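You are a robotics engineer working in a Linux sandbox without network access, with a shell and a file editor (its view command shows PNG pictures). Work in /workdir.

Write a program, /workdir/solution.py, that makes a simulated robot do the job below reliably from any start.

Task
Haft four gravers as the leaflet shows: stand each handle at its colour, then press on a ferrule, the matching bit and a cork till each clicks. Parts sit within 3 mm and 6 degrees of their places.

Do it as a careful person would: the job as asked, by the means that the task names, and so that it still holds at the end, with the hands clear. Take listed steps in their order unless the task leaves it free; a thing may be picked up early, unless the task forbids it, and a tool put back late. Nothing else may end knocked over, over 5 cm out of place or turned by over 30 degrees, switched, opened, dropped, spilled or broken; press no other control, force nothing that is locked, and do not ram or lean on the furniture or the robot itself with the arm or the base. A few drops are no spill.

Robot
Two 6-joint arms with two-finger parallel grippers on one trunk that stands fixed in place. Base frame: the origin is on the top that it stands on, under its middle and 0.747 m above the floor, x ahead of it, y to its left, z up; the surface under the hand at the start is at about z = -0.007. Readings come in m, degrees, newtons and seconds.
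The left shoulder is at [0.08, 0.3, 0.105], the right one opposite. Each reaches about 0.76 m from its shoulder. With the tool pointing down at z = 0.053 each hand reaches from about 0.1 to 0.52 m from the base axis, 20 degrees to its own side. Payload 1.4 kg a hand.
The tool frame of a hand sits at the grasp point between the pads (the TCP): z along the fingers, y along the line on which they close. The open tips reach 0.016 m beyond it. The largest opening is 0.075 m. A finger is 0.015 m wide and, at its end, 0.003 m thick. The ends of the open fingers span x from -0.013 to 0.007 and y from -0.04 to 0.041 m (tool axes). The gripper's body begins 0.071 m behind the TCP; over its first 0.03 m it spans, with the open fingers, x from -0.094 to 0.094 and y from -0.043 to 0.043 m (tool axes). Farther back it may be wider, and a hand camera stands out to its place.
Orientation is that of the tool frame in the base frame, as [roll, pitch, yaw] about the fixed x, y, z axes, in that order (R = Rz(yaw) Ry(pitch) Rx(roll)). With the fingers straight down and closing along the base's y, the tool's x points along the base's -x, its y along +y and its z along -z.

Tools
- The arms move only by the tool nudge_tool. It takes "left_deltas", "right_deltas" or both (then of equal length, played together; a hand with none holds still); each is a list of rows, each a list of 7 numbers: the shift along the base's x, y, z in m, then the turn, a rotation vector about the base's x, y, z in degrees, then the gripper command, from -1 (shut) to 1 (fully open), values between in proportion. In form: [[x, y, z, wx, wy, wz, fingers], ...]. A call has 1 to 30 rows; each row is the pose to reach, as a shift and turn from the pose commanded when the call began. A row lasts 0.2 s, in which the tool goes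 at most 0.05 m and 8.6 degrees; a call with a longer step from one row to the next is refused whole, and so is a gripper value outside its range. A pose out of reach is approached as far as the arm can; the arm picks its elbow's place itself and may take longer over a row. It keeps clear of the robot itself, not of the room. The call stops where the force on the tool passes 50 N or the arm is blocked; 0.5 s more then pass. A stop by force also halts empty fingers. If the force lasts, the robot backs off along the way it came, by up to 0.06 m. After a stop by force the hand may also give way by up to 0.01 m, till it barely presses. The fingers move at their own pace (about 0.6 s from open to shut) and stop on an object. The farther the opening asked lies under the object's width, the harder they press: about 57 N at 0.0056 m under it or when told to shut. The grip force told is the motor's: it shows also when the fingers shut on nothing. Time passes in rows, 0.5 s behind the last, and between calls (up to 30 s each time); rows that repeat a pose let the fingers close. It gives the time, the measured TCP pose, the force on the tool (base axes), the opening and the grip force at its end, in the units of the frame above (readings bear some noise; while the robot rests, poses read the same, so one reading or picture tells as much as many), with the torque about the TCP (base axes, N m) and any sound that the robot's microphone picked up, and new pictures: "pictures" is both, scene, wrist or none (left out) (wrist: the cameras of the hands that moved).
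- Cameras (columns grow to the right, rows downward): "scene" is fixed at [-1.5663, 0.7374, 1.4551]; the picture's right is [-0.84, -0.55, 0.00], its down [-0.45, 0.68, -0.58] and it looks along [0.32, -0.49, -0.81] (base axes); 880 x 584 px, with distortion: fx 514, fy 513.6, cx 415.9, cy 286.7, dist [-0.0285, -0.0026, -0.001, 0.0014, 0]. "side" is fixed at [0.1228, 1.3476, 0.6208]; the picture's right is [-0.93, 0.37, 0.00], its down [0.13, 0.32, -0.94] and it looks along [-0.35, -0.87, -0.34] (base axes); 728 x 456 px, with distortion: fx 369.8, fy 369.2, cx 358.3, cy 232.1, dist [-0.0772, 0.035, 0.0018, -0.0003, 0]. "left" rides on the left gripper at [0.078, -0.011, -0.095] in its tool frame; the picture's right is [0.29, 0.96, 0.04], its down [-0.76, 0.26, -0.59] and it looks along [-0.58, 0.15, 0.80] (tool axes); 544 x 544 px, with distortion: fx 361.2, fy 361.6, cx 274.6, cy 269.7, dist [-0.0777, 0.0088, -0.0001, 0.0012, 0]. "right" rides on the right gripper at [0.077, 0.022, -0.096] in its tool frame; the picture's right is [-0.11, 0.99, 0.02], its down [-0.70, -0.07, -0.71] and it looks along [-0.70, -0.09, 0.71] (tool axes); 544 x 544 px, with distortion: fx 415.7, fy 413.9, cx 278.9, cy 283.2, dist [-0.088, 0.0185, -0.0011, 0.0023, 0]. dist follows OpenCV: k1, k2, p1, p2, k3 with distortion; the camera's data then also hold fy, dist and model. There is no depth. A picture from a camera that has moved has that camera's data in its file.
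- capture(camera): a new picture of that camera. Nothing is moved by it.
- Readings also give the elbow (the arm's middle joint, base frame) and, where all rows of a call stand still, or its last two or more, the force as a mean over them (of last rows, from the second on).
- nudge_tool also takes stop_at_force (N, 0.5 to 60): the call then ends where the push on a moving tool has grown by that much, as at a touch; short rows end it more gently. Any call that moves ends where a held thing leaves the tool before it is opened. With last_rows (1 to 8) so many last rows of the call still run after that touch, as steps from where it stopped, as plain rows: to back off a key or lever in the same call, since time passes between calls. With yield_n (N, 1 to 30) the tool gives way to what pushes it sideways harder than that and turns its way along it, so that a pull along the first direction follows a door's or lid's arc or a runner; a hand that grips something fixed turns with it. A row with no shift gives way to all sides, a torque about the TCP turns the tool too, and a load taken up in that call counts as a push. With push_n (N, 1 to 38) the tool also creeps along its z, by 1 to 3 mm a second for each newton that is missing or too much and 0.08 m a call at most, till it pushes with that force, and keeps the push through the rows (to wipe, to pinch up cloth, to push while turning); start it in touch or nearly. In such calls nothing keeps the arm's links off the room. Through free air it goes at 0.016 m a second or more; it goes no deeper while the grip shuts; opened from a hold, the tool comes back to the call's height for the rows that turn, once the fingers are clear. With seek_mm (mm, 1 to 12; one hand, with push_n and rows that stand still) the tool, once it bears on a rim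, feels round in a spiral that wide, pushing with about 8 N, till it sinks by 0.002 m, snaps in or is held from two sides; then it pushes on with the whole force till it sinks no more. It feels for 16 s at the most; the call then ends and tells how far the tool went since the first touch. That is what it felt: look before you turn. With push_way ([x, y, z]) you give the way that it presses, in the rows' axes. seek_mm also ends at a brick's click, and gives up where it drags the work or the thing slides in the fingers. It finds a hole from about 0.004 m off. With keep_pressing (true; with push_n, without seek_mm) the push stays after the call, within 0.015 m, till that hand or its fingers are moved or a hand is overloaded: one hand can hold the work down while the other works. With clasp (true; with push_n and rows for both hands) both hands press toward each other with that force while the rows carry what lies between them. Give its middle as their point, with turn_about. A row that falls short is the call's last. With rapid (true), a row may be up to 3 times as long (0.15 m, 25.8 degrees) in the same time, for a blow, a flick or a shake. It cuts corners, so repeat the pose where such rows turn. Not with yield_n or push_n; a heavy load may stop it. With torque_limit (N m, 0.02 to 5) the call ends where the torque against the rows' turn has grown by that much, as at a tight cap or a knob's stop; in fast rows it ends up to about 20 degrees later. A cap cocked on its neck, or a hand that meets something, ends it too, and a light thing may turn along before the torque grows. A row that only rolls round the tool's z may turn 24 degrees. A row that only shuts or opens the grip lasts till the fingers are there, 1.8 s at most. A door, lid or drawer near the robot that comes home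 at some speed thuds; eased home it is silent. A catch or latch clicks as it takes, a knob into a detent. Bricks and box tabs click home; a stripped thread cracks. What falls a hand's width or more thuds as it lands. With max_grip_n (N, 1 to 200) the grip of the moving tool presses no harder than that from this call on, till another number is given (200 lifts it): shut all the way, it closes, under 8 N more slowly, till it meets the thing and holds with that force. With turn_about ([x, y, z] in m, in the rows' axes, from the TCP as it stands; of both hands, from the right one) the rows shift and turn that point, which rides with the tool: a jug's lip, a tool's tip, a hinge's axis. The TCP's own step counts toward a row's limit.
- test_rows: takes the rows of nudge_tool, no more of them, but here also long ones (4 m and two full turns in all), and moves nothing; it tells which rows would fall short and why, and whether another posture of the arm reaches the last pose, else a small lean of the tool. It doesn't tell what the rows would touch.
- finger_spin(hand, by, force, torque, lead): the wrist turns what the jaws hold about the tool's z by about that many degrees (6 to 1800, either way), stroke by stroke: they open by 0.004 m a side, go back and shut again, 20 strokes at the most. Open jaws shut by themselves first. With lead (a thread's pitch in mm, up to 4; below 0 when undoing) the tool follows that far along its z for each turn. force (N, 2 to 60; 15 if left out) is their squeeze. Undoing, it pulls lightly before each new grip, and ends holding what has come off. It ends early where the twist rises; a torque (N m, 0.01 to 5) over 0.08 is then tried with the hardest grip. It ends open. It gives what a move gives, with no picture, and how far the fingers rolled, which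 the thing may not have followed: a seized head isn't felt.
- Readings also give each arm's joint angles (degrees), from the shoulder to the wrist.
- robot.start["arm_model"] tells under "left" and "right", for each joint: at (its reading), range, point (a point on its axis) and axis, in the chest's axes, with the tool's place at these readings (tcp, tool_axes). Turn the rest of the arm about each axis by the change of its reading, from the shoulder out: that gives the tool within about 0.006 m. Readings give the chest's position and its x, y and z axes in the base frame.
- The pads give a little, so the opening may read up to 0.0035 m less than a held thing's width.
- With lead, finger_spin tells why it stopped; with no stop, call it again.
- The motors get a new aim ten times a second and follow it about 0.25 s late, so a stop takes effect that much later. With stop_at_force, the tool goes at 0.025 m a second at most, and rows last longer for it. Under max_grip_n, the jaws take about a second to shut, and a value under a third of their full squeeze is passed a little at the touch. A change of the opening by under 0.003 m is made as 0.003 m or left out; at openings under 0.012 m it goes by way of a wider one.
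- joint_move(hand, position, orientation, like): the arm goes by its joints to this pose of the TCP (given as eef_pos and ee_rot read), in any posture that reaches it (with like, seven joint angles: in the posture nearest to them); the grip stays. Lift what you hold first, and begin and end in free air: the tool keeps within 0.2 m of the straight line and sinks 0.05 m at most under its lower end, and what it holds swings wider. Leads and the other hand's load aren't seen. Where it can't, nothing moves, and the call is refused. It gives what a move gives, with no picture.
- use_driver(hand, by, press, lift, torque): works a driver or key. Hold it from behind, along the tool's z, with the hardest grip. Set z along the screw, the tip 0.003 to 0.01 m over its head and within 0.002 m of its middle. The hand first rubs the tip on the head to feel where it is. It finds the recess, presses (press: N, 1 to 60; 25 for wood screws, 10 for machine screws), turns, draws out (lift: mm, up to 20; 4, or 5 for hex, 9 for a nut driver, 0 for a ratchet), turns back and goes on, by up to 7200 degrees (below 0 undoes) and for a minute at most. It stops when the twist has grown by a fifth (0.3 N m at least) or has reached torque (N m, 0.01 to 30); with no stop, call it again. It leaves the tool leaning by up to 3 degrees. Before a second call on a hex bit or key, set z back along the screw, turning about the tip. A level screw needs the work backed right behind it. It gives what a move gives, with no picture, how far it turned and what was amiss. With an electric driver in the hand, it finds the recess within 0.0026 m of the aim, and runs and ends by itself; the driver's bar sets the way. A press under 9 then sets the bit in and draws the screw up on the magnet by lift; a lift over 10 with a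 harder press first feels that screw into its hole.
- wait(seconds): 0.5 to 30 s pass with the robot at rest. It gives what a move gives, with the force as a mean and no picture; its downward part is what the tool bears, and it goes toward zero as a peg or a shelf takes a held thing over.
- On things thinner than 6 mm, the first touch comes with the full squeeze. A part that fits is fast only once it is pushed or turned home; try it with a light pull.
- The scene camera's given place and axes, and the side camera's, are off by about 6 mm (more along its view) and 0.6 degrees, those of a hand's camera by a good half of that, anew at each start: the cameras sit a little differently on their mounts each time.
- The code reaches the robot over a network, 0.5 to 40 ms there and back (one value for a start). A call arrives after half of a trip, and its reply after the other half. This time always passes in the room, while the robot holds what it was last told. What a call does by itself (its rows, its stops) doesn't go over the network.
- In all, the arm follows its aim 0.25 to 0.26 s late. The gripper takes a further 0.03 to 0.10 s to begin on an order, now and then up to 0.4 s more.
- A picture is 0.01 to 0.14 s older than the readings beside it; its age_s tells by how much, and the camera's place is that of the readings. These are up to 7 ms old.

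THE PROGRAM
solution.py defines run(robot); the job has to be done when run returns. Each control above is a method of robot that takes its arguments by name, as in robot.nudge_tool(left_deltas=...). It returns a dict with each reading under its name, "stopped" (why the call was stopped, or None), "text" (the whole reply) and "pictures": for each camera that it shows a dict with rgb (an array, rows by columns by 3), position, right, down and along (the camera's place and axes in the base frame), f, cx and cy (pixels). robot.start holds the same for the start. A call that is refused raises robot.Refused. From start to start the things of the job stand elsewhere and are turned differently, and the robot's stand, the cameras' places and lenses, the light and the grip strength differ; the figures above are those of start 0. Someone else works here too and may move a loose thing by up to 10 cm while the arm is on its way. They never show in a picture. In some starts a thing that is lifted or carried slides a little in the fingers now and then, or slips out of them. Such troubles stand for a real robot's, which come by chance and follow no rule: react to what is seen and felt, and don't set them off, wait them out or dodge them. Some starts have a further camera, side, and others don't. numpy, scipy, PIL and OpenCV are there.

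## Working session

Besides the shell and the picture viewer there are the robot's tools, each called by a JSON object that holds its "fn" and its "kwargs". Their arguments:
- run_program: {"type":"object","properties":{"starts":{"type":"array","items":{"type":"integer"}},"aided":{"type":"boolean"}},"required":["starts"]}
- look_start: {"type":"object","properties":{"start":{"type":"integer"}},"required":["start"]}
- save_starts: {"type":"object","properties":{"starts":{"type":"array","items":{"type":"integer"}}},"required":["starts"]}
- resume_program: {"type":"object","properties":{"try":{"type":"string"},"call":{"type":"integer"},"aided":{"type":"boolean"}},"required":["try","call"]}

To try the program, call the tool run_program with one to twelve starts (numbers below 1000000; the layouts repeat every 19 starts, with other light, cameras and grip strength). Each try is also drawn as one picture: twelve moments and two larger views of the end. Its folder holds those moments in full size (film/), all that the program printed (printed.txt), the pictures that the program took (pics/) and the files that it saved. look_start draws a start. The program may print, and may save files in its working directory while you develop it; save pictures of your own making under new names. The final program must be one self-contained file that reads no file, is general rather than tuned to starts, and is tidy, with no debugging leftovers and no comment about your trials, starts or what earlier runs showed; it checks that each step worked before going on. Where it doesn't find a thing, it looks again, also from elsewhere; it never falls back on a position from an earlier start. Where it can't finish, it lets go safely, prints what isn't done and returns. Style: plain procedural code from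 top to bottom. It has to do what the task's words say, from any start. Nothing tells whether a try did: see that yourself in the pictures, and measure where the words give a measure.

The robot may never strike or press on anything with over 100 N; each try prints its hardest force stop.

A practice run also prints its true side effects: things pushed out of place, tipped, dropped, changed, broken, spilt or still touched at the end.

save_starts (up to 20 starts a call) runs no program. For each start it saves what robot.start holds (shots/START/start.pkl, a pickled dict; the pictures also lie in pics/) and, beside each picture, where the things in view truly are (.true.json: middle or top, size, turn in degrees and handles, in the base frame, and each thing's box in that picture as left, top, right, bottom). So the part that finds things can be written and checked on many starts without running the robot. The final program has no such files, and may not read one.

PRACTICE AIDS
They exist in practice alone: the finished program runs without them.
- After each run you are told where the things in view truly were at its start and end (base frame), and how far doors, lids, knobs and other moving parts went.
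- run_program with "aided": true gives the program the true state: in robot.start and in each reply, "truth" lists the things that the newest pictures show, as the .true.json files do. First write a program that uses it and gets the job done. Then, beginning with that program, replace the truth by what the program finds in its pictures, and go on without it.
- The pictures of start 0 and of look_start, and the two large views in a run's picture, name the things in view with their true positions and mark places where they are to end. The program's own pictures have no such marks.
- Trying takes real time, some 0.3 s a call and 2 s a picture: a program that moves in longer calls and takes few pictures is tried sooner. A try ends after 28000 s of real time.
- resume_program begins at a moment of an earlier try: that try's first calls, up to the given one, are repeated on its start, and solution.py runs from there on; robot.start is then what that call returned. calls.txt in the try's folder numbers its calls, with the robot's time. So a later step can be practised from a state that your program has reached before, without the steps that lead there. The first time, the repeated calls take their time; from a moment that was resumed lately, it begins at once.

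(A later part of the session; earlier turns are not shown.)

```bash
cd /workdir && sed -n 190,215p runs/030_start75/say.txt | cut -c1-200; echo ======; sed -n 210,226p runs/030_start78/say.txt | cut -c1-200; echo =====; sed -n 54,110p runs/030_start79/say.txt | cut -c1-170; echo ====; awk '$1>=255 && $1<=285' runs/030_start78/say.txt | cut -c1-200
```

```text
337  JAM tilt [-0.2 -0.2] trim:(0.3 0.6 6.5|1) low:(0.2 0.4 0.7|0) 1:(0.2 0.5 0.7|4) 0:(0.1 0.4 0.8|0)
339    hold ['32/58', '33/60'] [ 0.   0.  -0.   0.  -0.2 -0. ] 
339   look r b 111/111 h 95/95 res [-0.1  0.  -0.2] H [ 0.1 -0.1 -0. ] 
339    fit top_of blue handle 146 186 [ 0.1 -0.1 -0.   0.4 -0.4  0. ]
351    !! ['heard: snap']
354  HOME tilt [-0.2 -0. ] trim:(0.2 0.3 4.6|0) low:(0.3 0.1 -3.3|-0) 1:(0.5 0.3 -8.9|0) 1:(0.7 0.6 -9.7|3) 2:(0.9 0.9 -9.9|6) 3:(0.9 1.1 -10.1|7) 6:(0.8 1.0 -10.8|9) 10:(0.7 0.8 -11.1|12) 14:(0.8 0.5
357   look r b 136/136 h 92/92 res [0.2 0.1 0.2] H [ 0. -0. -0.] 
357 PICK ferrule [-75  26   5] right cost 4.3 phi 24 z(74,24) y-0.0 [17.9  6.3] t 612.9 plan 1s
359   look r b 122/136 h 70/70 res [-0.4  0.1  0.2] H [-0.1  0.1 -0.1] 
359    fit measure_loose ferrule 84 95 [ 0.3 -0.3 -0.   0.3 -0.   0. ]
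366    !! ['stopped in row 6 (right hand): the held thing left the tool; the commanded pose is now the measured one']
366 LOSE ferrule [-75  26  44]
366   REACH FAILED [ 62.9  11.4 106.6  38.1  83.1 -10.1]
367   look r b 114/127 h 56/57 res [-0.   0.1  0.1] H [0.1 0.2 0. ] 
367  PICK FAILED 0.0 
367 SEARCH ['ferrule'] True
369   look r b 277/277 h 118/118 res [-0.  -0.2 -0.1] H [-0.2 -0.4  0. ] 
371   look r b 74/74 h 120/124 res [-0.1 -0.  -0.1] H [ 0.  -0.1  0. ] 
371   found ferrule [-75  26   6] [214.  37.  10.] [0. 0. 1.] 
371  find 2 views 0s missing []
371 PICK ferrule [-75  26   6] right cost 4.2 phi 24 z(44,23) y-0.0 [17.9  8.3] t 636.6 plan 1s
373   look r b 125/145 h 77/77 res [ 0.  -0.  -0.3] H [0.3 0.4 0. ] 
373    fit measure_loose ferrule 78 95 [-0.6 -0.3 -0.1  0.2 -0.3  0. ]
381    hold ['44/61', '46/61'] [-0.1 -0.7 -0.1  0.  -0.4 -0. ] 
381   look r b 134/154 h 67/69 res [-0.1 -0.1 -0.2] H [-0.1  0.2  0.1] 
381  picked 0.0168 [-1.3  0.  -0.1  0.2 -2.1  0.3]
======
447    !! ['heard: snap']
450  HOME tilt [0.2 0.1] trim:(0.2 -0.0 6.1|-0) low:(-0.8 -1.6 -3.6|1) 1:(0.5 -0.5 -6.2|5) 1:(0.8 -0.1 -6.8|5) 2:(0.5 -0.6 -11.3|4) 3:(0.7 -0.0 -12.1|7) 6:(0.7 -0.3 -12.3|8) 10:(0.5 -0.9 -13.6|11) 14*
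453   look r b 153/155 h 24/24 res [ 0.  -0.   0.1] H [-0.  0. -0.] 
453 PICK blue bit [  27 -209   44] right cost 1.4 phi 24 z(30,24) y-0.0 [ 8.9 20.2] t 730.5 plan 1s
455   look r b 115/117 h 0/11 res [ 0.1 -0.   0. ] H [0. 0. 0.] 
455    fit measure_loose blue bit 156 196 [-0.4 -0.2  0.1  0.1  0.4 -0. ]
460    !! ['stopped in row 5 (right hand): the held thing left the tool; the commanded pose is now the measured one']
460 LOSE blue bit [  27 -209   82]
460   REACH FAILED [ 19.7  -3.3 112.8  52.7  85.7  -5.4]
461   look r b 139/140 h 0/8 res [ 0.  -0.3 -0.2] H [0. 0. 0.] 
461  PICK FAILED 0.0 
461 SEARCH ['blue bit'] True
463   look r b 177/180 h 19/20 res [-0.2  0.  -0.1] H [0. 0. 0.] 
466   look r b 268/272 h 35/35 res [-0.2  0.1 -0.1] H [ 0.4 -0.3 -0.1] 
466   found blue bit [ 176 -281   -8] [ 497. -245.    1.] [ 0.1  1.  -0.1] 
466  find 2 views 2s missing []
466 PICK blue bit [ 176 -281   -8] right cost 13.2 phi -96 z(85,2) y0.0 [11.1 13.9] t 763.1 plan 6s
=====
89    fit measure_loose green handle 217 252 [-0.  -0.3 -0.2 -0.1  0.1 -0. ]
96    hold ['186/223', '184/222'] [-0.4 -0.5 -0.1 -0.2 -0.1  0. ] 
96   look l b 71/71 h 0/0 res [0.2 0.1 0.2] H [0. 0. 0.] 
96  picked 0.028 [-1.   0.  -1.3 -0.  -1.  -0.2]
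96  goal 2 cost 0.9 phi 11 z(-60,11) y0.0
97    !! ['stopped in row 6 (left hand): the held thing left the tool; the commanded pose is now the measured one']
97 LOSE green handle [ 79  40 134]
98 SEARCH ['green handle'] True
100   look l b 130/130 h 125/125 res [ 0.   0.1 -0.1] H [-0.3  0.4 -0. ] 
103   look l b 179/206 h 117/117 res [-0.1  0.2  0. ] H [ 0.1 -0.1  0. ] 
103   found green handle [151  84   1] [409.   4.  11.] [ 0.9 -0.3 -0.1] 
103  find 2 views 1s missing []
103 PICK yellow handle [-26 190  34] left cost 1.5 phi 24 z(-60,24) y-0.0 [29.1 10.3] t 254.6 plan 1s
105   look l b 142/151 h 149/149 res [ 0.4  0.3 -0.2] H [-0.4 -0.1  0. ] 
105    fit measure_loose yellow handle 218 261 [-0.5  0.1 -0.3 -0.8 -0.5 -0.1]
112    hold ['158/218', '173/217'] [-0.7  0.3  0.2  0.1  0.  -0. ] 
112   look l b 118/118 h 139/143 res [ 0.3  0.1 -0.2] H [ 0.2 -0.3 -0. ] 
112  picked 0.0269 [-1.8 -0.3 -1.5 -0.4 -1.8 -0.2]
112  goal 3 cost 0.9 phi 22 z(-76,22) y-0.0
114    hold ['168/215', '168/218'] [-0.3  0.   0.3 -0.   0.1  0. ] 
114   look l b 89/90 h 70/82 res [-0.1  0.   0.1] H [0.3 0.4 0. ] 
116    hold ['158/217', '165/217'] [-0.1  0.   0.4 -0.   0.8  0. ] 
116   look l b 78/79 h 78/90 res [-0.   0.1  0.1] H [0.2 0.2 0.1] 
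123  HOME tilt [ 0.4 -0.7] trim:(0.1 -0.4 5.6|-0) low:(-0.1 0.4 -1.0|0) 1:(0.8 -0.3 -8.2|0) 1:(1.0 -0.3 -13.6|0) 2:(1.1 -0.7 -17.6|4) 3:(1.2 -0.6 -17.8|4) 0:(0.5 -1.6 -17
126   look l b 128/129 h 40/45 res [-0.3  0.2  0. ] H [-0.1 -0.4 -0. ] 
126 PICK green handle [151  84   1] left cost 9.6 phi 108 z(-19,14) y0.0 [29.1 13.8] t 295.8 plan 4s
128   look l b 54/54 h 0/0 res [-0.1 -0.  -0. ] H [-0. -0.  0.] 
128    fit measure_loose green handle 155 205 [-0.2 -0.5  0.4 -0.1 -0.2 -0.1]
134    hold ['135/162', '140/164'] [-0.   0.6 -0.6 -0.  -0.5 -0.1] 
134   look l b 53/53 h 0/0 res [-0.3 -0.  -0.2] H [0. 0. 0.] 
134  picked 0.0276 [ 0.4  0.1 -0.4  0.6 -1.2 -0.3]
134  goal None cost 9.0 phi 107 z(47,17) y0.0
142 LOSE green handle [-46 172  15]
143 SEARCH ['green handle'] True
145   look l b 219/229 h 140/143 res [ 0.6 -0.1 -0.3] H [-0.1 -0.1  0. ] 
147   look l b 135/135 h 47/47 res [-0.3  0.2 -0.2] H [-0.4  0.3 -0.1] 
147   found green handle [-47 173  13] [209.  90.  23.] [ 0.7  0.7 -0.1] 
147  find 2 views 1s missing []
147 PICK green handle [-47 173  13] left cost 5.0 phi 72 z(-135,22) y0.0 [14.   6.4] t 343.8 plan 0s
149   look l b 60/60 h 0/4 res [ 0.2  0.  -0.2] H [0. 0. 0.] 
149    fit measure_loose green handle 149 205 [ 0.3 -0.4 -0.1 -0.3  0.3  0.6]
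154    !! ['stopped in row 6 (left hand): the held thing left the tool; the commanded pose is now the measured one']
154 LOSE green handle [-45 172  52]
154   REACH FAILED [ 21.5   8.5 116.7  70.1  70.3  67.8]
155   look l b 60/60 h 0/6 res [ 0.  -0.1 -0.1] H [0. 0. 0.] 
155  PICK FAILED 0.0 
155 SEARCH ['green handle'] True
157   look l b 90/90 h 13/13 res [-0.1  0.   0. ] H [0. 0. 0.] 
159   look l b 237/246 h 119/122 res [-0.5  0.2 -0.4] H [0.2 0.  0. ] 
159   found green handle [-39 181  13] [217.  98.  24.] [ 0.7  0.7 -0.1] 
159  find 2 views 1s missing []
159 PICK green handle [-39 181  13] left cost 6.0 phi 60 z(-136,34) y-0.0 [14.   6.9] t 366.1 plan 0s
161   look l b 64/64 h 0/7 res [ 0.1 -0.1 -0.2] H [ 0. -0.  0.] 
161    fit measure_loose green handle 141 205 [ 0.3 -0.2 -0.   0.1 -0.1  0.7]
169    hold ['108/173', '108/175'] [-0.3 -0.5  0.   0.2  0.4 -0.3] 
169   look l b 59/59 h 0/7 res [ 0.   0.1 -0.1] H [0. 0. 0.] 
169  picked 0.0118 [-0.3 -0.1 -0.2  0.6  0.2 -0.2]
====
271  JAM tilt [ 0.2 -0.1] trim:(-0.3 -0.2 4.4|1) low:(-0.7 0.8 -3.9|0) 1:(-0.9 1.0 -9.1|1) 1:(-0.1 0.1 -9.9|5) 2:(-0.1 0.1 -9.9|5) 3:(-0.2 -0.1 -10.1|6) 6:(-0.3 -0.1 -10.7|10) 10:(-0.7 0.0 -11.5|13) 1
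272    hold ['3/26', '34/55'] [ 0.   0.  -3.3  0.1 -1.3 -0. ] 
272   look l b 91/95 h 88/88 res [0.5 0.2 0.2] H [-0.1 -0.2 -0.1] 
276   look l b 158/159 h 85/85 res [-0.  -0.1  0.1] H [0.2 0.2 0.1] 
276    fit top_of green handle 108 174 [-0.4 -0.3 -0.  -0.2 -0.1  0. ]
278   look l b 107/138 h 84/84 res [-0.3 -0.2  0.1] H [ 0. -0.  0.] 
278    fit top_of green handle 116 175 [-0.4 -0.3 -0.  -0.2 -0.2 -0. ]
```

```bash
cd /workdir && cat src/p1_geom.py
```

```text
"""Haft four gravers: handles into the holder, then ferrules, bits and corks onto them.

Every picture of a hand camera is located against the edges of the parts board. These
fixes train a model of each arm's error, and the parts are measured by fitting their
turned profiles to the pictures. Lengths are in metres and angles in radians, but the
shape tables are in millimetres; the parts' common size factor is measured at the start.
"""
import re

import cv2
import numpy as np
from scipy.optimize import linear_sum_assignment
from scipy.sparse.csgraph import dijkstra
from scipy.spatial.transform import Rotation

MM = 0.001
DEG = np.pi / 180
UP = np.array([0.0, 0.0, 1.0])
SIDE = {"left": 1, "right": -1}
OTHER = {"left": "right", "right": "left"}
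COLOURS = ("red", "blue", "green", "yellow")

# The arm: joints are base, shoulder, elbow, wrist pitch, wrist yaw and roll.
ARM_FOOT = np.array([0.06, 0.3, 0.105])
SHOULDER_OUT, UPPER_ARM, FOREARM, FOREARM_RISE, WRIST_LINK = 0.02, 0.264, 0.245, 0.06, 0.074
WRIST_TO_TCP = np.array([0.044, 0.0, 0.1663])
JOINT_LOW = np.array([-100, -80, 32, -86, 4, -116]) * DEG
JOINT_HIGH = np.array([110, 110, 173, 87.5, 176, 116]) * DEG
JOINT_LAG = np.array([0.17, 0.68, 0.55, 0.62, 0.48, 0.3]) * DEG
JOINT_STEP = np.array([0.08, 0.12, 0.18, 0.06, 0.06, 0.2]) * DEG
JOINT_STIFFNESS = np.array([80, 80, 80, 10, 10, 10])
ARM_MASSES = np.array([0.95, 0.45, 0.75, 0.6])
ERROR_SPREAD = np.array([[2, 2, 2, 7, 12, 4], [4, 4, 4, 20, 20, 20], [15, 15, 15, 35, 35, 35],
                         [4, 4, 4, 10, 10, 10], [0.1, 2, 2, 3, 3, 3], [3, 1, 1, 1, 2, 2]]) / 1000
JOINT_LEVER = np.array([0.4, 0.4, 0.35, 0.27, 0.2, 0.12])
PARKED = np.array([-20, -12, 106, 76, 90, 0]) * DEG
SURVEY = np.array([[12, 0, 94, 84, 108, -78], [38, 0, 94, 84, 110, -55], [62, 16, 78, 84, 110, -35],
                   [55, 12, 81, 82, 93, 35], [38, -15, 108, 86, 90, 8], [11, -15, 107, 68, 61, -53]]) * DEG
FULL_OPENING, SPARE_OPENINGS = 0.075, (12 * MM, 6 * MM)
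TRAVEL_ROOM, HEADROOM = 25 * MM, 0.58
REGRIP_COST, MOST_SETBACKS, SEARCH_VIEWS = 4, 36, 8
GAP, MOST_FORCE, TAMP_OPENING = 6 * MM, 42, 15
# Where to aim a part that has not gone in: along and across the camera's view, in units of its leeway.
AIM_OFFSETS = np.array([[0, 0], [0, 0], [1, 0], [-1, 0], [0, 0.7], [0, -0.7]])

# A finger, by tool z: its thickness and the x of its slanted edge. Its straight edge is at FINGER_FRONT.
FINGER_Z = np.array([-57, -50, -39, -11, 16]) * MM
FINGER_THICK = np.array([32, 28, 19.5, 7.6, 2.6]) * MM
FINGER_BACK = np.array([-98, -98, -57, -29.5, -5]) * MM
FINGER_FRONT = 7 * MM
FINGER_TIP, TIP_CORNERS = np.array([1, 0, 16]) * MM, np.array([[5.5, 0, 16], [-4.5, 0, 15]]) * MM
# Points of the pads at which a part's axis may cross them, or meet them if it is held by its ends.
PAD_POINTS = np.array([[0.5, 0, 11], [0.5, 0, 12.8], [4, 0, 13.3], [-2, 0, 13.3]]) * MM
END_POINTS = np.array([[0.5, 0, 11], [4, 0, 13.3], [7, 0, 16], [0.5, 0, 17], [8, 0, 11]]) * MM
# Its outline as the hand's camera sees it: x, distance outward from the pad, z.
FINGER_OUTLINE = np.array([[6.7, 19.7, -40], [6.8, 7.6, -11.2], [7, 2.6, 15.95], [6.05, 0.05, 16.15],
                           [-5.9, -0.3, 14.8], [-50, 2.15, -34.4]])

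# The board's frame has its origin on the felt's middle, x away from the robot and y to its left.
BOARD_HALF, FELT_HALF, BOARD_THICK, RIM_DROP = (111.0, 241.5), (105.4, 235.9), 11.7, 0.64
HOLDER_X, HOLDER_HALF_Y, HOLDER_TOP = (-29.3, 28.8), 108.2, 25.05
SOCKET_X, SOCKET_PITCH, SOCKET_RADIUS = 4.7, 53.2, 15.35
HOLDER_GREY = np.array([130.0, 133.0, 138.0])
TAB_X, TAB_HALF_Y = -15.45, 14.6
RACK_HALF_X, RACK_Y, RACK_TOP = 96.7, (-206.9, -179.85), 20.25
LEAFLET_HALF, LEAFLET_LENGTH, LEAFLET_SLOPE, LEAFLET_LIFT = 0.2104, 0.297, 60 * DEG, 0.0055

# Turned parts, foot at z = 0. "wall" is the outer profile (z, r), "rims" the circles that show as
# edges, "band" the coloured stretch, "bore" the hole's mouth (z, r) and "hull" the cylinders round
# the part (z, z, r). Its foot meets the graver at "mouth" over the felt and is home at "seat";
# "leeway" is about how far off it still goes in, "press" the force it may need, "grips" are the
# heights at which it may be held, and "sharp" is how well its edges show.
SHAPES = {
    "handle": dict(wall=[(0, 14.2), (1, 14.8), (18, 14.8), (31.5, 14.8), (36, 14.3), (41, 12.9), (46, 10.8),
                         (50, 9.3), (53, 9.4), (56, 10.1), (56.1, 7.1), (66.8, 7.1), (67.5, 6.6)],
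                   rims=[(0.7, 14.7), (56, 10.1), (56.1, 7.1), (67.1, 7.0)], band=(18, 31.5), bore=(66.5, 3.2),
                   hull=[(0, 40, 14.8), (40, 56.1, 11), (56.1, 67.5, 7.1)], mouth=HOLDER_TOP, seat=8.1,
                   leeway=1.5, press=0, grips=(29, 16, 63.5), sharp=1),
    "ferrule": dict(wall=[(0, 9.2), (11, 9.2)], rims=[(0, 9.15), (11, 9.2), (11, 7.85)], band=None, bore=None,
                    hull=[(0, 11, 9.3)], mouth=75.6, seat=64.2, leeway=0.7, press=29, grips=(5.5, 7.5, 9), sharp=0.95),
    "bit": dict(wall=[(0, 2.7), (18, 2.85), (18.1, 5.7), (25.5, 5.8), (41, 5.8), (51, 4.45), (74.7, 4.3),
                      (74.8, 2.55), (85, 2.6), (92.8, 0.5)],
                rims=[(0, 2.55), (18.1, 5.7), (74.7, 4.2), (92.8, 0.4)], band=(25.5, 38.5), bore=None,
                hull=[(0, 18, 2.7), (18, 47, 5.7), (47, 92.8, 4.3)], mouth=75.6, seat=57.6,
                leeway=1.1, press=25, grips=(58, 67, 30), sharp=0.85),
    "cork": dict(wall=[(0, 8.15), (21.8, 8.15), (23.2, 7.45)], rims=[(0.25, 8), (23.2, 7.45)], band=None, bore=None,
                 hull=[(0, 23.2, 8.15)], mouth=150.4, seat=132.3, leeway=2.2, press=20, grips=(12, 17, 7), sharp=1),
}
# How the logarithms of red, green and blue change on leaving each colour.
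LEAVING = {"red": (-2, 1.5, 0.5), "blue": (2, 0, -2), "green": (1.5, -3, 1.5), "yellow": (-1, -1.5, 2.5),
           None: (0, 0, 0)}
# Hues as log(red / green) and log(blue / green), and how far each may stray.
HUES = {"red": (1.0, -0.05, 0.25, 0.25), "blue": (-0.4, 0.57, 0.25, 0.25), "green": (-0.72, -0.82, 0.2, 0.25),
        "yellow": (0.2, -1.4, 0.18, 0.42), "ferrule": (-0.05, -0.8, 0.2, 0.24), "cork": (0.2, -0.3, 0.12, 0.15),
        "felt": (-0.45, -0.18, 0.22, 0.25), "grey": (0, 0.03, 0.09, 0.11)}
SURE_SHARE, LEAST_SHARE = 0.7, 0.56
CELL = 2.5 * MM
TABLE = np.stack(np.meshgrid(np.arange(0.02, 0.64, CELL), np.arange(-0.52, 0.52, CELL), [0.0], indexing="ij"), -1)[:, :, 0]

job = {}


# ---------------------------------------------------------------- geometry

def unit(v):
    return v / (np.linalg.norm(v, axis=-1, keepdims=True) + 1e-12)


def turn(rotvec):
    return Rotation.from_rotvec(rotvec).as_matrix()


def frame(position, axes=np.eye(3)):
    position = np.asarray(position, float)
    pose = np.zeros(np.broadcast_shapes(position.shape[:-1], axes.shape[:-2]) + (4, 4))
    pose[..., :3, :3], pose[..., :3, 3], pose[..., 3, 3] = axes, position, 1
    return pose


def carry(pose, points):
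    """Points (or one point) of the frame `pose` (or of a stack of frames) in the outer frame."""
    points = np.asarray(points, float)
    if points.ndim == 1:
        return pose[..., :3, :3] @ points + pose[..., :3, 3]
    return points @ np.swapaxes(pose[..., :3, :3], -1, -2) + pose[..., None, :3, 3]


def shifted(pose, shift):
    return frame(pose[..., :3, 3] + shift, pose[..., :3, :3])


def nudged(pose, twist):
    """The pose shifted by twist[:3] and turned about its own origin by twist[3:]."""
    return frame(pose[..., :3, 3] + twist[..., :3], turn(twist[..., 3:]) @ pose[..., :3, :3])


def twist_between(start, end):
    return np.r_[end[:3, 3] - start[:3, 3], Rotation.from_matrix(end[:3, :3] @ start[:3, :3].T).as_rotvec()]


def is_near(pose, other, shift, angle):
    twist = twist_between(pose, other)
    return np.linalg.norm(twist[:3]) < shift and np.linalg.norm(twist[3:]) < angle


def spread(shift, angle):
    """Covariance of a twist from the deviations of its shift and its turn."""
    return np.diag(np.r_[np.ones(3) * shift, np.ones(3) * angle] ** 2)


def level_spread(shift, angle):
    return spread([shift, shift, 1e-5], [1e-4, 1e-4, angle])


def turned_spread(covariance, axes):
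    both = np.kron(np.eye(2), axes)
    return both @ covariance @ both.T


def axes_along(axis):
    """Some frame whose z is `axis`."""
    z = unit(np.asarray(axis, float))
    y = unit(np.cross(z, [1, 0, 0]) if abs(z[2]) > 0.7 else np.cross(UP, z))
    return np.c_[np.cross(y, z), y, z]


def tool_axes(heading, tilt):
    """Fingers closing level and leaning by `tilt` from straight down toward `heading`; the camera trails."""
    heading, tilt = np.broadcast_arrays(heading, tilt)
    angles = np.stack([np.zeros(heading.shape), -tilt, heading], -1)
    return Rotation.from_euler("xyz", angles).as_matrix() * [-1, 1, -1]


def combinations(*values):
    return [grid.ravel() for grid in np.meshgrid(*values, indexing="ij")]


# ---------------------------------------------------------------- the arm's kinematics

def arm_chain(hand, joints):
    """The tool's pose, and a point and the direction of each joint's axis."""
    side = SIDE[hand]
    base, shoulder, elbow, pitch, yaw, roll = np.moveaxis(np.asarray(joints)[..., None], -2, 0)
    out = np.cos(base) * [1, 0, 0] - np.sin(base) * [0, side, 0]
    across = np.cross(UP, out)
    fore = shoulder + elbow - np.pi / 2
    link = np.cos(fore + pitch) * out - np.sin(fore + pitch) * UP
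    hinge = np.sin(fore + pitch) * out + np.cos(fore + pitch) * UP
    foot = ARM_FOOT * [1, side, 1] + 0 * out
    p1 = foot + SHOULDER_OUT * out
    p2 = p1 + UPPER_ARM * (np.sin(shoulder) * out + np.cos(shoulder) * UP)
    p3 = (p2 + FOREARM * (np.cos(fore) * out - np.sin(fore) * UP)
          + FOREARM_RISE * (np.sin(fore) * out + np.cos(fore) * UP))
    wrist = p3 + WRIST_LINK * link
    z = np.sin(yaw) * link - side * np.cos(yaw) * across
    x = -np.cos(roll) * hinge + side * np.sin(roll) * np.cross(z, hinge)
    axes = np.stack([x, np.cross(z, x), z], -1)
    points = np.stack([foot, p1, p2, p3, wrist, wrist], -2)
    directions = np.stack([-side * UP + 0 * out, across, across, across, side * hinge, -side * z], -2)
    return frame(wrist + axes @ WRIST_TO_TCP, axes), points, directions


def solve_joints(hand, pose):
    """Joint angles at which the arm reads `pose`; the elbow's is out of range where that is too far."""
    side = SIDE[hand]
    x, z = pose[..., :3, 0], pose[..., :3, 2]
    wrist = pose[..., :3, 3] - pose[..., :3, :3] @ WRIST_TO_TCP - ARM_FOOT * [1, side, 1]
    out = unit(wrist * [1, 1, 0])
    across = np.cross(UP, out)
    dip = np.arctan2(-z[..., 2], (z * out).sum(-1))
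    yaw = np.arccos(np.clip(-side * (z * across).sum(-1), -1, 1))
    hinge = np.sin(dip)[..., None] * out + np.cos(dip)[..., None] * UP
    roll = np.arctan2(side * (x * np.cross(z, hinge)).sum(-1), -(x * hinge).sum(-1))
    reach = (wrist * out).sum(-1) - SHOULDER_OUT - WRIST_LINK * np.cos(dip)
    height = wrist[..., 2] + WRIST_LINK * np.sin(dip)
    fore = np.hypot(FOREARM, FOREARM_RISE)
    cosine = (reach ** 2 + height ** 2 - UPPER_ARM ** 2 - fore ** 2) / (2 * UPPER_ARM * fore)
    bend = np.arccos(np.clip(cosine, -1, 1))
    shoulder = np.arctan2(reach, height) - np.arctan2(fore * np.sin(bend), UPPER_ARM + fore * np.cos(bend))
    elbow = bend + np.arctan2(FOREARM_RISE, FOREARM)
    base = -side * np.arctan2(out[..., 1], out[..., 0])
    return np.stack([base, shoulder, elbow, dip - shoulder - elbow + np.pi / 2, yaw, roll], -1)


def joint_room(joints):
    return np.minimum(joints - JOINT_LOW, JOINT_HIGH - joints).min(-1)


def jacobian(hand, joints, point):
    """How `point`, riding with the tool, shifts and turns with each joint."""
    _, points, directions = arm_chain(hand, joints)
    return np.swapaxes(np.concatenate([np.cross(directions, point[..., None, :] - points), directions], -1), -1, -2)


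# ---------------------------------------------------------------- the things on the table
# A solid is a box (pose, half sizes) widened in its x and y by a radius, so a cylinder is one too.

def length_of(kind):
    return SHAPES[kind]["wall"][-1][0] * job["mm"]


def radius_of(kind):
    return max(r for _, r in SHAPES[kind]["wall"]) * job["mm"]


def point_on(kind, pose, height):
    """The point of a part's axis `height` mm over its foot. A part's frame lies in its middle."""
    return pose[..., :3, 3] + pose[..., :3, 2] * (height * job["mm"] - length_of(kind) / 2)


def socket_y(index):
    return SOCKET_PITCH * (1.5 - index)


def seat_pose(kind, index):
    foot = carry(job["holder"], np.array([SOCKET_X, socket_y(index), SHAPES[kind]["seat"]]) * job["mm"])
    return frame(foot + length_of(kind) / 2 * UP)


def table_height():
    return job["board"][2, 3] - BOARD_THICK * job["mm"]


def box_solid(pose, spans, scale=1.0):
    low, high = np.array(spans).T * scale
    return pose @ frame((low + high) / 2), (high - low) / 2 - [MM, MM, 0], MM


def rack_solid():
    return box_solid(job["board"], [(-RACK_HALF_X, RACK_HALF_X), RACK_Y, (-50, RACK_TOP)], job["mm"])


def fixed_solids():
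    both, mm = np.array([-1, 1]), job["mm"]
    solids = [box_solid(np.eye(4), [2 * both, 2 * both, (-1, table_height())]),
              box_solid(job["board"], [both * BOARD_HALF[0], both * BOARD_HALF[1], (-50, 0)], mm),
              rack_solid(),
              box_solid(job["holder"], [HOLDER_X, both * HOLDER_HALF_Y, (-50, HOLDER_TOP)], mm),
              box_solid(job["leaflet"], [(-0.01, LEAFLET_LENGTH), both * LEAFLET_HALF, (-0.17, 0.002)]),
              (np.eye(4), 0.8 * UP, 0.05)]
    for side in both:
        foot = frame(ARM_FOOT * [1, side, 0])
        solids += [(foot, 0.21 * UP, 0.05), box_solid(foot, [0.04 * both, 0.1 * both, 0.012 * both])]
    return solids


def part_solids(kind, pose):
    return [(frame(point_on(kind, pose, (low + high) / 2), pose[:3, :3]), (high - low) / 2 * job["mm"] * UP, radius * job["mm"])
            for low, high, radius in SHAPES[kind]["hull"]]


def other_solids(*left_out):
    """The parts whose place is known, but for those left out."""
    return [solid for part in job["parts"] if part["pose"] is not None and not any(part is other for other in left_out)
            for solid in part_solids(part["kind"], part["pose"])]


def distances(solids, points, limit):
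    """From each point to the nearest solid, up to `limit`; negative inside."""
    flat = points.reshape(-1, 3)
    nearest = np.full(len(flat), float(limit))
    low, high = flat.min(0, initial=9) - limit, flat.max(0, initial=-9) + limit
    y, z = flat.T[1:].copy()
    for pose, half, radius in solids:
        middle, extent = pose[:3, 3], np.abs(pose[:3, :3]) @ (half + [radius, radius, 0])
        if (middle + extent > low).all() and (middle - extent < high).all():
            near = np.flatnonzero((z < middle[2] + extent[2] + limit) & (np.abs(y - middle[1]) < extent[1] + limit))
            beyond = np.abs((flat[near] - middle) @ pose[:3, :3]) - half
            side = np.hypot(*np.maximum(beyond[:, :2], 0).T) - radius
            away = np.hypot(np.maximum(side, 0), np.maximum(beyond[:, 2], 0)) + np.minimum(np.maximum(side, beyond[:, 2]), 0)
            nearest[near] = np.minimum(nearest[near], away)
    return nearest.reshape(points.shape[:-1])


def hidden_by(solids, eyes, points, margin=0.0, farthest=0.99):
    """Which lines of sight meet a solid before the `farthest` share of the way to their point."""
    rays = (points - eyes).reshape(-1, 3)
    starts, ways = np.broadcast_to(eyes, (points - eyes).shape).reshape(-1, 3), unit(rays)
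    hidden = np.zeros(len(rays), bool)
    for pose, half, radius in solids:
        size, apart = half + [radius, radius, 0] + margin, starts - pose[:3, 3]
        near = np.flatnonzero(np.einsum("ij,ij->i", apart, apart) - np.einsum("ij,ij->i", apart, ways) ** 2 < size @ size)
        if len(near):
            start, ray = apart[near] @ pose[:3, :3], rays[near] @ pose[:3, :3] + 1e-12
            enter = ((-np.sign(ray) * size - start) / ray).max(1, initial=0)
            leave = ((np.sign(ray) * size - start) / ray).min(1, initial=farthest)
            closest = np.clip(-(start * ray)[:, :2].sum(1) / (ray[:, :2] ** 2).sum(1), enter, leave)
            off_axis = np.linalg.norm((start + closest[:, None] * ray)[:, :2], axis=1)
            hidden[near] |= (enter < leave) & (off_axis < size[0] + half[1])
    return hidden.reshape((points - eyes).shape[:-1])


def ground_height(points, solids):
    """The top of the highest of these level boxes at each point."""
    return np.max([np.where((np.abs((points - pose[:3, 3]) @ pose[:3, :2]) < half[:2] + radius).all(-1), pose[2, 3] + half[2], -1)
                   for pose, half, radius in solids], 0)


def wall_points(kind):
    heights, radii = np.array(SHAPES[kind]["wall"], float).T
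    rings = [circle_edges(z * UP, np.interp(z, heights, radii), 12)[:, :3] for z in np.linspace(0, heights[-1], 9)]
    return np.vstack(rings) * job["mm"] - length_of(kind) / 2 * UP


def can_rest(part, pose):
    """Whether the part would be borne on both sides of its middle, and sink into nothing."""
    points = carry(pose, wall_points(part["kind"]))
    gaps = distances(fixed_solids() + other_solids(part), points, 5 * MM)
    along = (points[gaps < 3 * MM] - pose[:3, 3]) @ unit(pose[:3, 2] * [1, 1, 0])
    in_a_hole = SHAPES[part["kind"]]["band"] and pose[2, 2] > 0.9
    return in_a_hole or (gaps.min() > -3 * MM and along.min(initial=1) < 2 * MM and along.max(initial=-1) > -2 * MM)
```

```bash
cd /workdir && cat src/p2_vision.py src/p3_model.py
```

```text
# ---------------------------------------------------------------- pictures

def read_tool(reply, hand):
    return frame(reply[hand + "_eef_pos"], Rotation.from_euler("xyz", reply[hand + "_ee_rot"], degrees=True).as_matrix())


def make_view(reply, hand):
    picture = reply["pictures"][hand]
    return dict(hand=hand, image=np.asarray(picture["rgb"], np.float32), width=reply[hand + "_width"],
                focal=np.array([picture["f"], picture.get("fy", picture["f"])]),
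                centre=np.array([picture["cx"], picture["cy"]]), dist=np.array(picture.get("dist", np.zeros(5))))


def project(view, points):
    local = (points - view["camera"][:3, 3]) @ view["camera"][:3, :3]
    depth = np.maximum(local[..., 2], 1e-4)
    x, y = np.clip(local[..., 0] / depth, -1.3, 1.3), np.clip(local[..., 1] / depth, -1.3, 1.3)
    r2 = x * x + y * y
    k1, k2, p1, p2 = view["dist"][:4]
    radial = 1 + k1 * np.minimum(r2, 1.6) + k2 * np.minimum(r2, 1.6) ** 2
    bent = np.stack([x * radial + 2 * p1 * x * y + p2 * (r2 + 2 * x * x),
                     y * radial + p1 * (r2 + 2 * y * y) + 2 * p2 * x * y], -1)
    return bent * view["focal"] + view["centre"]


def sample(image, pixels):
    flat = np.asarray(pixels, np.float32).reshape(-1, 2)
    padded = np.zeros((len(flat) // 512 + 1, 512, 2), np.float32)
    padded.reshape(-1, 2)[:len(flat)] = flat
    values = cv2.remap(image, padded, None, cv2.INTER_LINEAR, borderMode=cv2.BORDER_REPLICATE)
    return values.reshape((-1,) + image.shape[2:])[:len(flat)].reshape(pixels.shape[:-1] + image.shape[2:])


def in_picture(view, pixels, border=3):
    return ((pixels > border) & (pixels < np.array(view["image"].shape[1::-1]) - 1 - border)).all(-1)


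def behind_fingers(view, points, margin=0.7 * MM):
    """Which points the gripper hides from its own camera."""
    mount = job[view["hand"]]["mount"]
    eye = mount[:3, 3]
    ray = (points - view["camera"][:3, 3]) @ view["camera"][:3, :3] @ mount[:3, :3].T + 1e-9
    half = view["width"] / 2
    hidden = np.zeros(points.shape[:-1], bool)
    for axis, plane in ((0, FINGER_FRONT), (1, half), (1, -half)):
        share = (plane - eye[axis]) / ray[..., axis]
        x, y, z = np.moveaxis(eye + share[..., None] * ray, -1, 0)
        outward = np.abs(y) - half
        blade = ((z < FINGER_Z[-1] + margin) & (x < FINGER_FRONT + margin)
                 & (x > np.interp(z, FINGER_Z, FINGER_BACK) - margin)
                 & (outward > -margin) & (outward < np.interp(z, FINGER_Z, FINGER_THICK) + margin))
        hidden |= (share > 0) & (share < 1) & (blade | ((z < FINGER_Z[0]) & (x < FINGER_FRONT + margin)))
    return hidden


def in_sight(view, points):
    return in_picture(view, project(view, points)) & ~behind_fingers(view, points)


# ---------------------------------------------------------------- edge models
# An edge model has a row for each point: place, direction along the edge, direction across it,
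# and the weights of the colour step across it (all zero for a step of any kind).

def edge_rows(place, along, across, step=(0, 0, 0)):
    return np.hstack(np.broadcast_arrays(place, along, across, step)).astype(float)


def carry_edges(pose, edges):
    axes = pose[:3, :3].T
    return np.c_[carry(pose, edges[:, :3]), edges[:, 3:6] @ axes, edges[:, 6:9] @ axes, edges[:, 9:]]


def line_edges(start, end, across, step, spacing):
    start, end = np.array(start, float), np.array(end, float)
    count = max(1, round(np.linalg.norm(end - start) / spacing))
    return edge_rows(start + (np.arange(count)[:, None] + 0.5) / count * (end - start), unit(end - start), across, step)


def rectangle_edges(xs, ys, z, step, spacing):
    corners = np.array([(xs[0], ys[0], z), (xs[1], ys[0], z), (xs[1], ys[1], z), (xs[0], ys[1], z)])
    return [line_edges(a, b, unit(np.cross(b - a, UP)), step, spacing)
            for a, b in zip(corners, np.roll(corners, -1, 0))]


def circle_edges(centre, radius, count, step=(0, 0, 0), across=None):
    angle = (np.arange(count) + 0.4) * 2 * np.pi / count
    radial = np.c_[np.cos(angle), np.sin(angle), 0 * angle]
    return edge_rows(centre + radius * radial, np.cross(UP, radial), radial if across is None else across, step)


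def scaled_edges(pose, rows):
    edges = np.vstack(rows)
    edges[:, :3] *= job["mm"]
    return carry_edges(pose, edges)


def board_edges():
    both = np.array([-1, 1])
    rows = rectangle_edges(both * FELT_HALF[0], both * FELT_HALF[1], 0, (3, -3, 0), 5)
    rows += rectangle_edges(both * BOARD_HALF[0], both * BOARD_HALF[1], -RIM_DROP, (-2, -2, -1), 11)
    rows += rectangle_edges(both * RACK_HALF_X, RACK_Y, RACK_TOP, (-2, 0, 0), 8)
    rows += rectangle_edges(both * RACK_HALF_X, RACK_Y, 0, (-3, 3, 0), 8)
    return scaled_edges(job["board"], rows)


def holder_edges(pose):
    both = np.array([-1, 1])
    rows = rectangle_edges(HOLDER_X, both * HOLDER_HALF_Y, HOLDER_TOP, (-2, 0, -1), 5)
    for index, colour in enumerate(job["sockets"]):
        y = socket_y(index)
        rows += rectangle_edges((HOLDER_X[0], TAB_X), y + both * TAB_HALF_Y, HOLDER_TOP, LEAVING[colour], 4.5)[:3]
        if not job["stacks"][index]:
            rows.append(circle_edges([SOCKET_X, y, HOLDER_TOP], SOCKET_RADIUS, 24, (1.2, 1.2, 1.2)))
    return scaled_edges(pose, rows)


def leaflet_edges(pose):
    return carry_edges(pose, np.vstack(rectangle_edges((0, LEAFLET_LENGTH), (-LEAFLET_HALF, LEAFLET_HALF), 0, (0, -1, -2), 8 * MM)))


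def finger_edges(width):
    rows = []
    for side in (1, -1):
        outline = (FINGER_OUTLINE * MM + [0, width / 2, 0]) * [1, side, 1]
        acrosses = [(0, side, 0), (0, side, 0), (0, 0, 1), (0, -side, 0), (0, -side, 0)]
        for start, end, across in zip(outline, outline[1:], acrosses):
            spacing = min(1.5 * MM, np.linalg.norm(end - start) / 6)
            rows.append(line_edges(start, end, across, (1.5, 1, 0.3), spacing))
    return np.vstack(rows)


def part_edges(part, pose, eye):
    """The outline and the circles of a turned part that can be seen from `eye`."""
    shape = SHAPES[part["kind"]]
    heights, radii = np.array(shape["wall"], float).T
    foot = frame(point_on(part["kind"], pose, 0), pose[:3, :3])
    eye = carry(np.linalg.inv(foot), eye) / job["mm"]
    rows = [circle_edges(z * UP, r, int(10 + 2.6 * r)) for z, r in shape["rims"]]
    if shape["bore"]:
        rows.append(circle_edges(shape["bore"][0] * UP, shape["bore"][1], 20, (1, 1, 1)))
    for z, way in zip(shape["band"] or (), (-UP, UP)):
        r = np.interp(z, heights, radii)
        rows.append(circle_edges(z * UP, r, int(16 + 2.6 * r), LEAVING[part["colour"]], way))
    # The shine on a lying bit makes false edges, so the outline of its band counts more.
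    low, high = shape["band"] if part["kind"] == "bit" and pose[2, 2] < 0.9 else (0, 0)
    z = np.r_[np.arange(0.9, heights[-1] - 0.5, 1.5), np.arange(low + 0.3, high, 0.5)]
    r = np.interp(z, heights, radii)
    slope = (np.interp(z + 0.4, heights, radii) - np.interp(z - 0.4, heights, radii)) / 0.8
    cosine = (r + slope * (eye[2] - z)) / (np.hypot(eye[0], eye[1]) + 1e-9)
    z, r, slope, cosine = (a[(np.abs(cosine) < 1) & (np.abs(slope) < 1), None] for a in (z, r, slope, cosine))
    for side in (1, -1):
        angle = np.arctan2(eye[1], eye[0]) + side * np.arccos(cosine)
        radial = np.c_[np.cos(angle), np.sin(angle), 0 * angle]
        steps = ((low < z) & (z < high)) * LEAVING[part["colour"]]
        rows.append(edge_rows(r * radial + z * UP, unit(slope * radial + UP), radial, steps))
    edges = np.vstack(rows)
    way = edges[:, None, :3] + unit(eye - edges[:, None, :3]) * np.geomspace(0.6, 80, 22)[:, None]
    off_axis = np.hypot(way[..., 0], way[..., 1])
    solid = (way[..., 2] > 0.1) & (way[..., 2] < heights[-1] - 0.5) & (off_axis < np.interp(way[..., 2], heights, radii) - 0.2)
    if part["kind"] == "handle":
        solid &= way[..., 2] < shape["bore"][0] - 0.1
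    return scaled_edges(foot, [edges[~solid.any(1)]])


# ---------------------------------------------------------------- fitting edge models to pictures

def edge_pixels(view, edges):
    """Where the edge points lie in the picture, and the unit normals across them."""
    pixels = project(view, edges[:, :3])
    along = unit(project(view, edges[:, :3] + 1e-4 * edges[:, 3:6]) - pixels)
    normals = along[:, ::-1] * [-1, 1]
    across = project(view, edges[:, :3] + 1e-4 * edges[:, 6:9]) - pixels
    return pixels, normals * np.where((normals * across).sum(1) < 0, -1, 1)[:, None]


def edge_hits(view, pixels, normals, steps, reach):
    """Offsets and strengths of the best colour steps found along each normal."""
    offsets = np.arange(-reach - 3, reach + 4)
    line = pixels[:, None] + offsets[:, None] * normals[:, None]
    sideways = normals[:, None, ::-1] * [-1, 1]
    profile = np.mean([sample(view["image"], line + k * sideways) for k in (-1.2, 0, 1.2)], 0)
    slope = np.linalg.norm(profile[:, 3:-1] - profile[:, 1:-3], axis=2)
    change = np.log(profile[:, 5:-1] + 12) - np.log(profile[:, 1:-5] + 12)
    strength = np.where(steps.any(1)[:, None], (change * steps[:, None]).sum(2), 2.2 * np.linalg.norm(change, axis=2))
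    before, here, after = slope[:, :-2], slope[:, 1:-1], slope[:, 2:]
    strength *= (here >= before) & (here > after) & (here > 5) & (strength > 0.3) & in_picture(view, line[:, 3:-3], 2)
    offsets = offsets[3:-3] + 0.5 * (before - after) / np.minimum(before - 2 * here + after, -1e-6)
    best = np.argsort(-strength, axis=1)[:, :2 + min(4, reach // 4)]
    strength, offsets = np.take_along_axis(strength, best, 1), np.take_along_axis(offsets, best, 1)
    return np.where(strength > 0, offsets, 999), np.minimum(strength, 1)


def settle_twists(twists, slopes, offsets, strength, prior, so_far, sigmas):
    """Robust least squares from several first guesses; gives the best twist, its information and misfits."""
    for sigma in sigmas:
        weight = strength / (1 + ((offsets - (twists @ slopes.T)[..., None]) / sigma) ** 2) ** 2
        chosen = offsets[np.arange(len(offsets)), weight.argmax(2)]
        weighted = slopes.T * weight.max(2)[:, None] / (2 * sigma) ** 2
        information = weighted @ slopes + prior
        twists = np.linalg.solve(information, weighted @ chosen[..., None] - (prior @ so_far)[:, None])[..., 0]
    misfit = chosen - twists @ slopes.T
    total = twists + so_far
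    best = np.argmax((weight.max(2) / (1 + (misfit / (2 * sigma)) ** 2)).sum(1) - 0.3 * (total @ prior * total).sum(1))
    return twists[best], information[best], misfit[best]


def fit_edges(pose, covariance, sightings, sign=1):
    """Refine `pose` so that the (view, edge model) pairs of sightings(pose) lie on edges of the pictures.

    With sign -1 the pose is that of the camera. Gives the pose, its covariance, and how many
    edge points were found and how many were looked for.
    """
    prior = np.zeros((7, 7))
    prior[:6, :6], prior[6, 6] = np.linalg.inv(covariance), 0.25 ** -2
    total, fitted = np.zeros(7), pose
    for reach, sigmas in ((None, None), (6, (2.5, 1.8, 1.2, 0.8)), (3, (0.8, 0.6, 0.5))):
        looks = []
        for view, edges in sightings(fitted):
            edges = edges[in_picture(view, project(view, edges[:, :3]))]
            pixels, normals = edge_pixels(view, edges)
            shift = np.stack([((project(view, edges[:, :3] + 1e-5 * way) - pixels) * normals).sum(1) / 1e-5
                              for way in np.eye(3)], 1) * sign
            slopes = np.c_[shift, np.cross(edges[:, :3] - fitted[:3, 3], shift), np.ones(len(edges))]
            looks.append((view, pixels + total[6] * normals, normals, edges[:, 9:], slopes))
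        slopes = np.vstack([look[4] for look in looks] + [np.zeros((0, 7))])
        if len(slopes) < 12:
            return dict(pose=pose, covariance=covariance, found=0, sought=len(slopes), share=0.0)
        twists = np.zeros((1, 7))
        first = reach is None
        if first:
            twists = np.random.default_rng(0).normal(size=(1500, 7)) @ np.linalg.cholesky(np.linalg.inv(prior)).T
            twists[0] = 0
            reach = int(np.clip(2.5 * np.percentile((twists[:200] @ slopes.T).std(0), 85) + 2, 4, 60))
            sigmas = np.geomspace(max(1.2, reach / 7), max(0.8, reach / 30), 7)
        offsets, strength = map(np.vstack, zip(*(edge_hits(*look[:4], reach) for look in looks)))
        if first:
            grid = np.arange(-reach, reach + 1)
            table = (strength[..., None] / (1 + ((offsets[..., None] - grid) / sigmas[0]) ** 2)).max(1)
            cells = np.clip(np.rint(twists @ slopes.T).astype(int) + reach, 0, 2 * reach)
            votes = table[np.arange(len(table)), cells].sum(1)
            twists = twists[np.r_[0, np.argsort(-votes)[:14]]]
        twist, information, misfit = settle_twists(twists, slopes, offsets, strength, prior, total, sigmas)
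        total += twist
        fitted = nudged(pose, total[:6])
    found = int((np.abs(misfit) < 1).sum())
    return dict(pose=fitted, covariance=np.linalg.inv(information)[:6, :6], found=found, sought=len(misfit),
                share=found / len(misfit))


def visible_edges(view, edges, solids):
    edges = edges[in_sight(view, edges[:, :3])]
    return view, edges[~hidden_by(solids, view["camera"][:3, 3], edges[:, :3])]


def fit_part(part, pose, covariance, views):
    solids = fixed_solids()[1:] + other_solids(part)
    fit = fit_edges(pose, covariance, lambda at: [
        visible_edges(view, part_edges(part, at, view["camera"][:3, 3]), solids) for view in views])
    return dict(fit, share=fit["share"] / SHAPES[part["kind"]]["sharp"])


def fit_mount(mount, views):
    """Where the camera truly sits in the tool frame, from the fingers' outline."""
    covariance = turned_spread(spread([4 * MM, 4 * MM, 8 * MM], 0.4 * DEG), mount[:3, :3])
    return fit_edges(mount, covariance,
                     lambda at: [(dict(view, camera=at), finger_edges(view["width"])) for view in views], -1)


# ---------------------------------------------------------------- where the hands truly are
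# An arm's errors have a row each for the twist of its foot, the twist of its tool, and the joints'
# offsets, sag, play under gravity and play against the last motion. job["doubt"] is the covariance
# of the twist of the thing that is adrift (first the board, later the holder), the size factor,
# the newest picture's own stray twist and both arms' errors.

def twist_frame(twist, pivot):
    axes = turn(twist[..., 3:])
    return frame(twist[..., :3] + pivot - axes @ pivot, axes)


def joint_errors(hand, joints, way, errors):
    pose, points, directions = arm_chain(hand, joints)
    places = np.concatenate([points[..., 2:5, :], carry(pose, [-0.03, 0, -0.1])[..., None, :]], -2)
    masses = np.triu(np.ones((6, 4)), -2) * ARM_MASSES
    levers = masses @ places - masses.sum(1)[:, None] * points
    torques = (np.cross(levers, -9.8 * UP) * directions).sum(-1)
    return errors[..., 2, :] + errors[..., 3, :] * torques + errors[..., 4, :] * np.tanh(torques / 0.05) + errors[..., 5, :] * way


def true_tool(hand, joints, way=0, errors=None):
    errors = job[hand]["errors"] if errors is None else errors
    pose = arm_chain(hand, joints + joint_errors(hand, joints, way, errors))[0]
    return twist_frame(errors[..., 0, :], ARM_FOOT * [1, SIDE[hand], 1]) @ pose @ twist_frame(errors[..., 1, :], -0.1 * UP)


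def joints_for(hand, pose):
    """The joint readings at which the tool truly is at `pose`."""
    errors = job[hand]["errors"]
    bare = (np.linalg.inv(twist_frame(errors[0], ARM_FOOT * [1, SIDE[hand], 1])) @ pose
            @ np.linalg.inv(twist_frame(errors[1], -0.1 * UP)))
    bent = solve_joints(hand, bare)
    return bent - joint_errors(hand, bent - errors[2], 0, errors)


def arm_doubt(*hands):
    """The doubt about these arms before any picture."""
    return np.diag(np.r_[np.zeros(13), np.ravel([ERROR_SPREAD * (hand in hands) for hand in SIDE])] ** 2)


def doubt_anew(first, covariance):
    span = slice(first, first + len(covariance))
    job["doubt"][span], job["doubt"][:, span] = 0, 0
    job["doubt"][span, span] = covariance


def move_fixture(name, pose):
    for stack in job["stacks"]:
        for part in stack:
            part["pose"] = pose @ np.linalg.inv(job[name]) @ part["pose"]
    job[name] = pose


def expected_camera(view, name):
    """The camera's pose by the arm's readings, and how all that is in doubt moves it against the named thing."""
    hand = view["hand"]
    errors = job[hand]["errors"]
    trials = errors + 1e-5 * np.eye(errors.size + 1, errors.size, -1).reshape((-1,) + errors.shape)
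    cameras = true_tool(hand, view["joints"], view["way"], trials) @ job[hand]["mount"]
    turns = Rotation.from_matrix(cameras[1:, :3, :3] @ cameras[0, :3, :3].T).as_rotvec()
    by_arm = np.c_[cameras[1:, :3, 3] - cameras[0, :3, 3], turns].T / 1e-5
    lever = cameras[0, :3, 3] - job[name][:3, 3]
    by_thing = -np.eye(6, 7)
    by_thing[:3, 3:] = np.c_[np.cross(lever, np.eye(3)).T, -lever]
    slopes = np.c_[by_thing * (name == job["adrift"]), np.eye(6), by_arm * (hand == "left"), by_arm * (hand == "right")]
    return nudged(cameras[0], view["stray"]), slopes


def fix_on(view, name, edges, solids, least):
    """Set the view's camera by the edges of the board or the holder, and correct all that is in doubt by it."""
    view["camera"], slopes = expected_camera(view, name)
    edges = edges[~hidden_by(solids, view["camera"][:3, 3], edges[:, :3])]
    covariance = slopes @ job["doubt"] @ slopes.T
    fit = fit_edges(view["camera"], covariance, lambda at: [visible_edges(dict(view, camera=at), edges, [])], -1)
    if fit["found"] >= least and fit["share"] > LEAST_SHARE:
        gain = job["doubt"] @ slopes.T @ np.linalg.inv(covariance)
        change = gain @ twist_between(view["camera"], fit["pose"])
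        doubt = job["doubt"] - gain @ (covariance - fit["covariance"]) @ gain.T
        job["doubt"] = (doubt + doubt.T) / 2
        if job["adrift"]:
            move_fixture(job["adrift"], nudged(job[job["adrift"]], change[:6]))
            job["mm"] *= 1 + change[6]
        for hand, errors in zip(SIDE, change[13:].reshape(2, 6, 6)):
            job[hand]["errors"] += errors
        view["stray"] = view["stray"] + change[7:13]
        view.update(camera=expected_camera(view, name)[0], located=True, found=fit["found"])
    return fit


def locate(view, solids=(), least=30):
    """Tells whether the board shows well enough in the view to fix its camera.

    If it is found only farther off than was thought possible, the arm's errors are learnt anew.
    """
    edges, solids = board_edges(), [rack_solid(), *solids]
    view.update(stray=np.zeros(6), located=False)
    doubt_anew(7, spread(0.4 * MM, 0.1 * DEG))
    if fix_on(view, "board", edges, solids, least)["sought"] > 75 and not view["located"]:
        before = job["doubt"]
        job["doubt"] = before + 0.1 * arm_doubt(view["hand"])
        doubt_anew(7, spread(2 * MM, 0.6 * DEG))
        fix_on(view, "board", edges, solids, max(least, 70))
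        if not view["located"]:
            job["doubt"] = before
    return view["located"]
```

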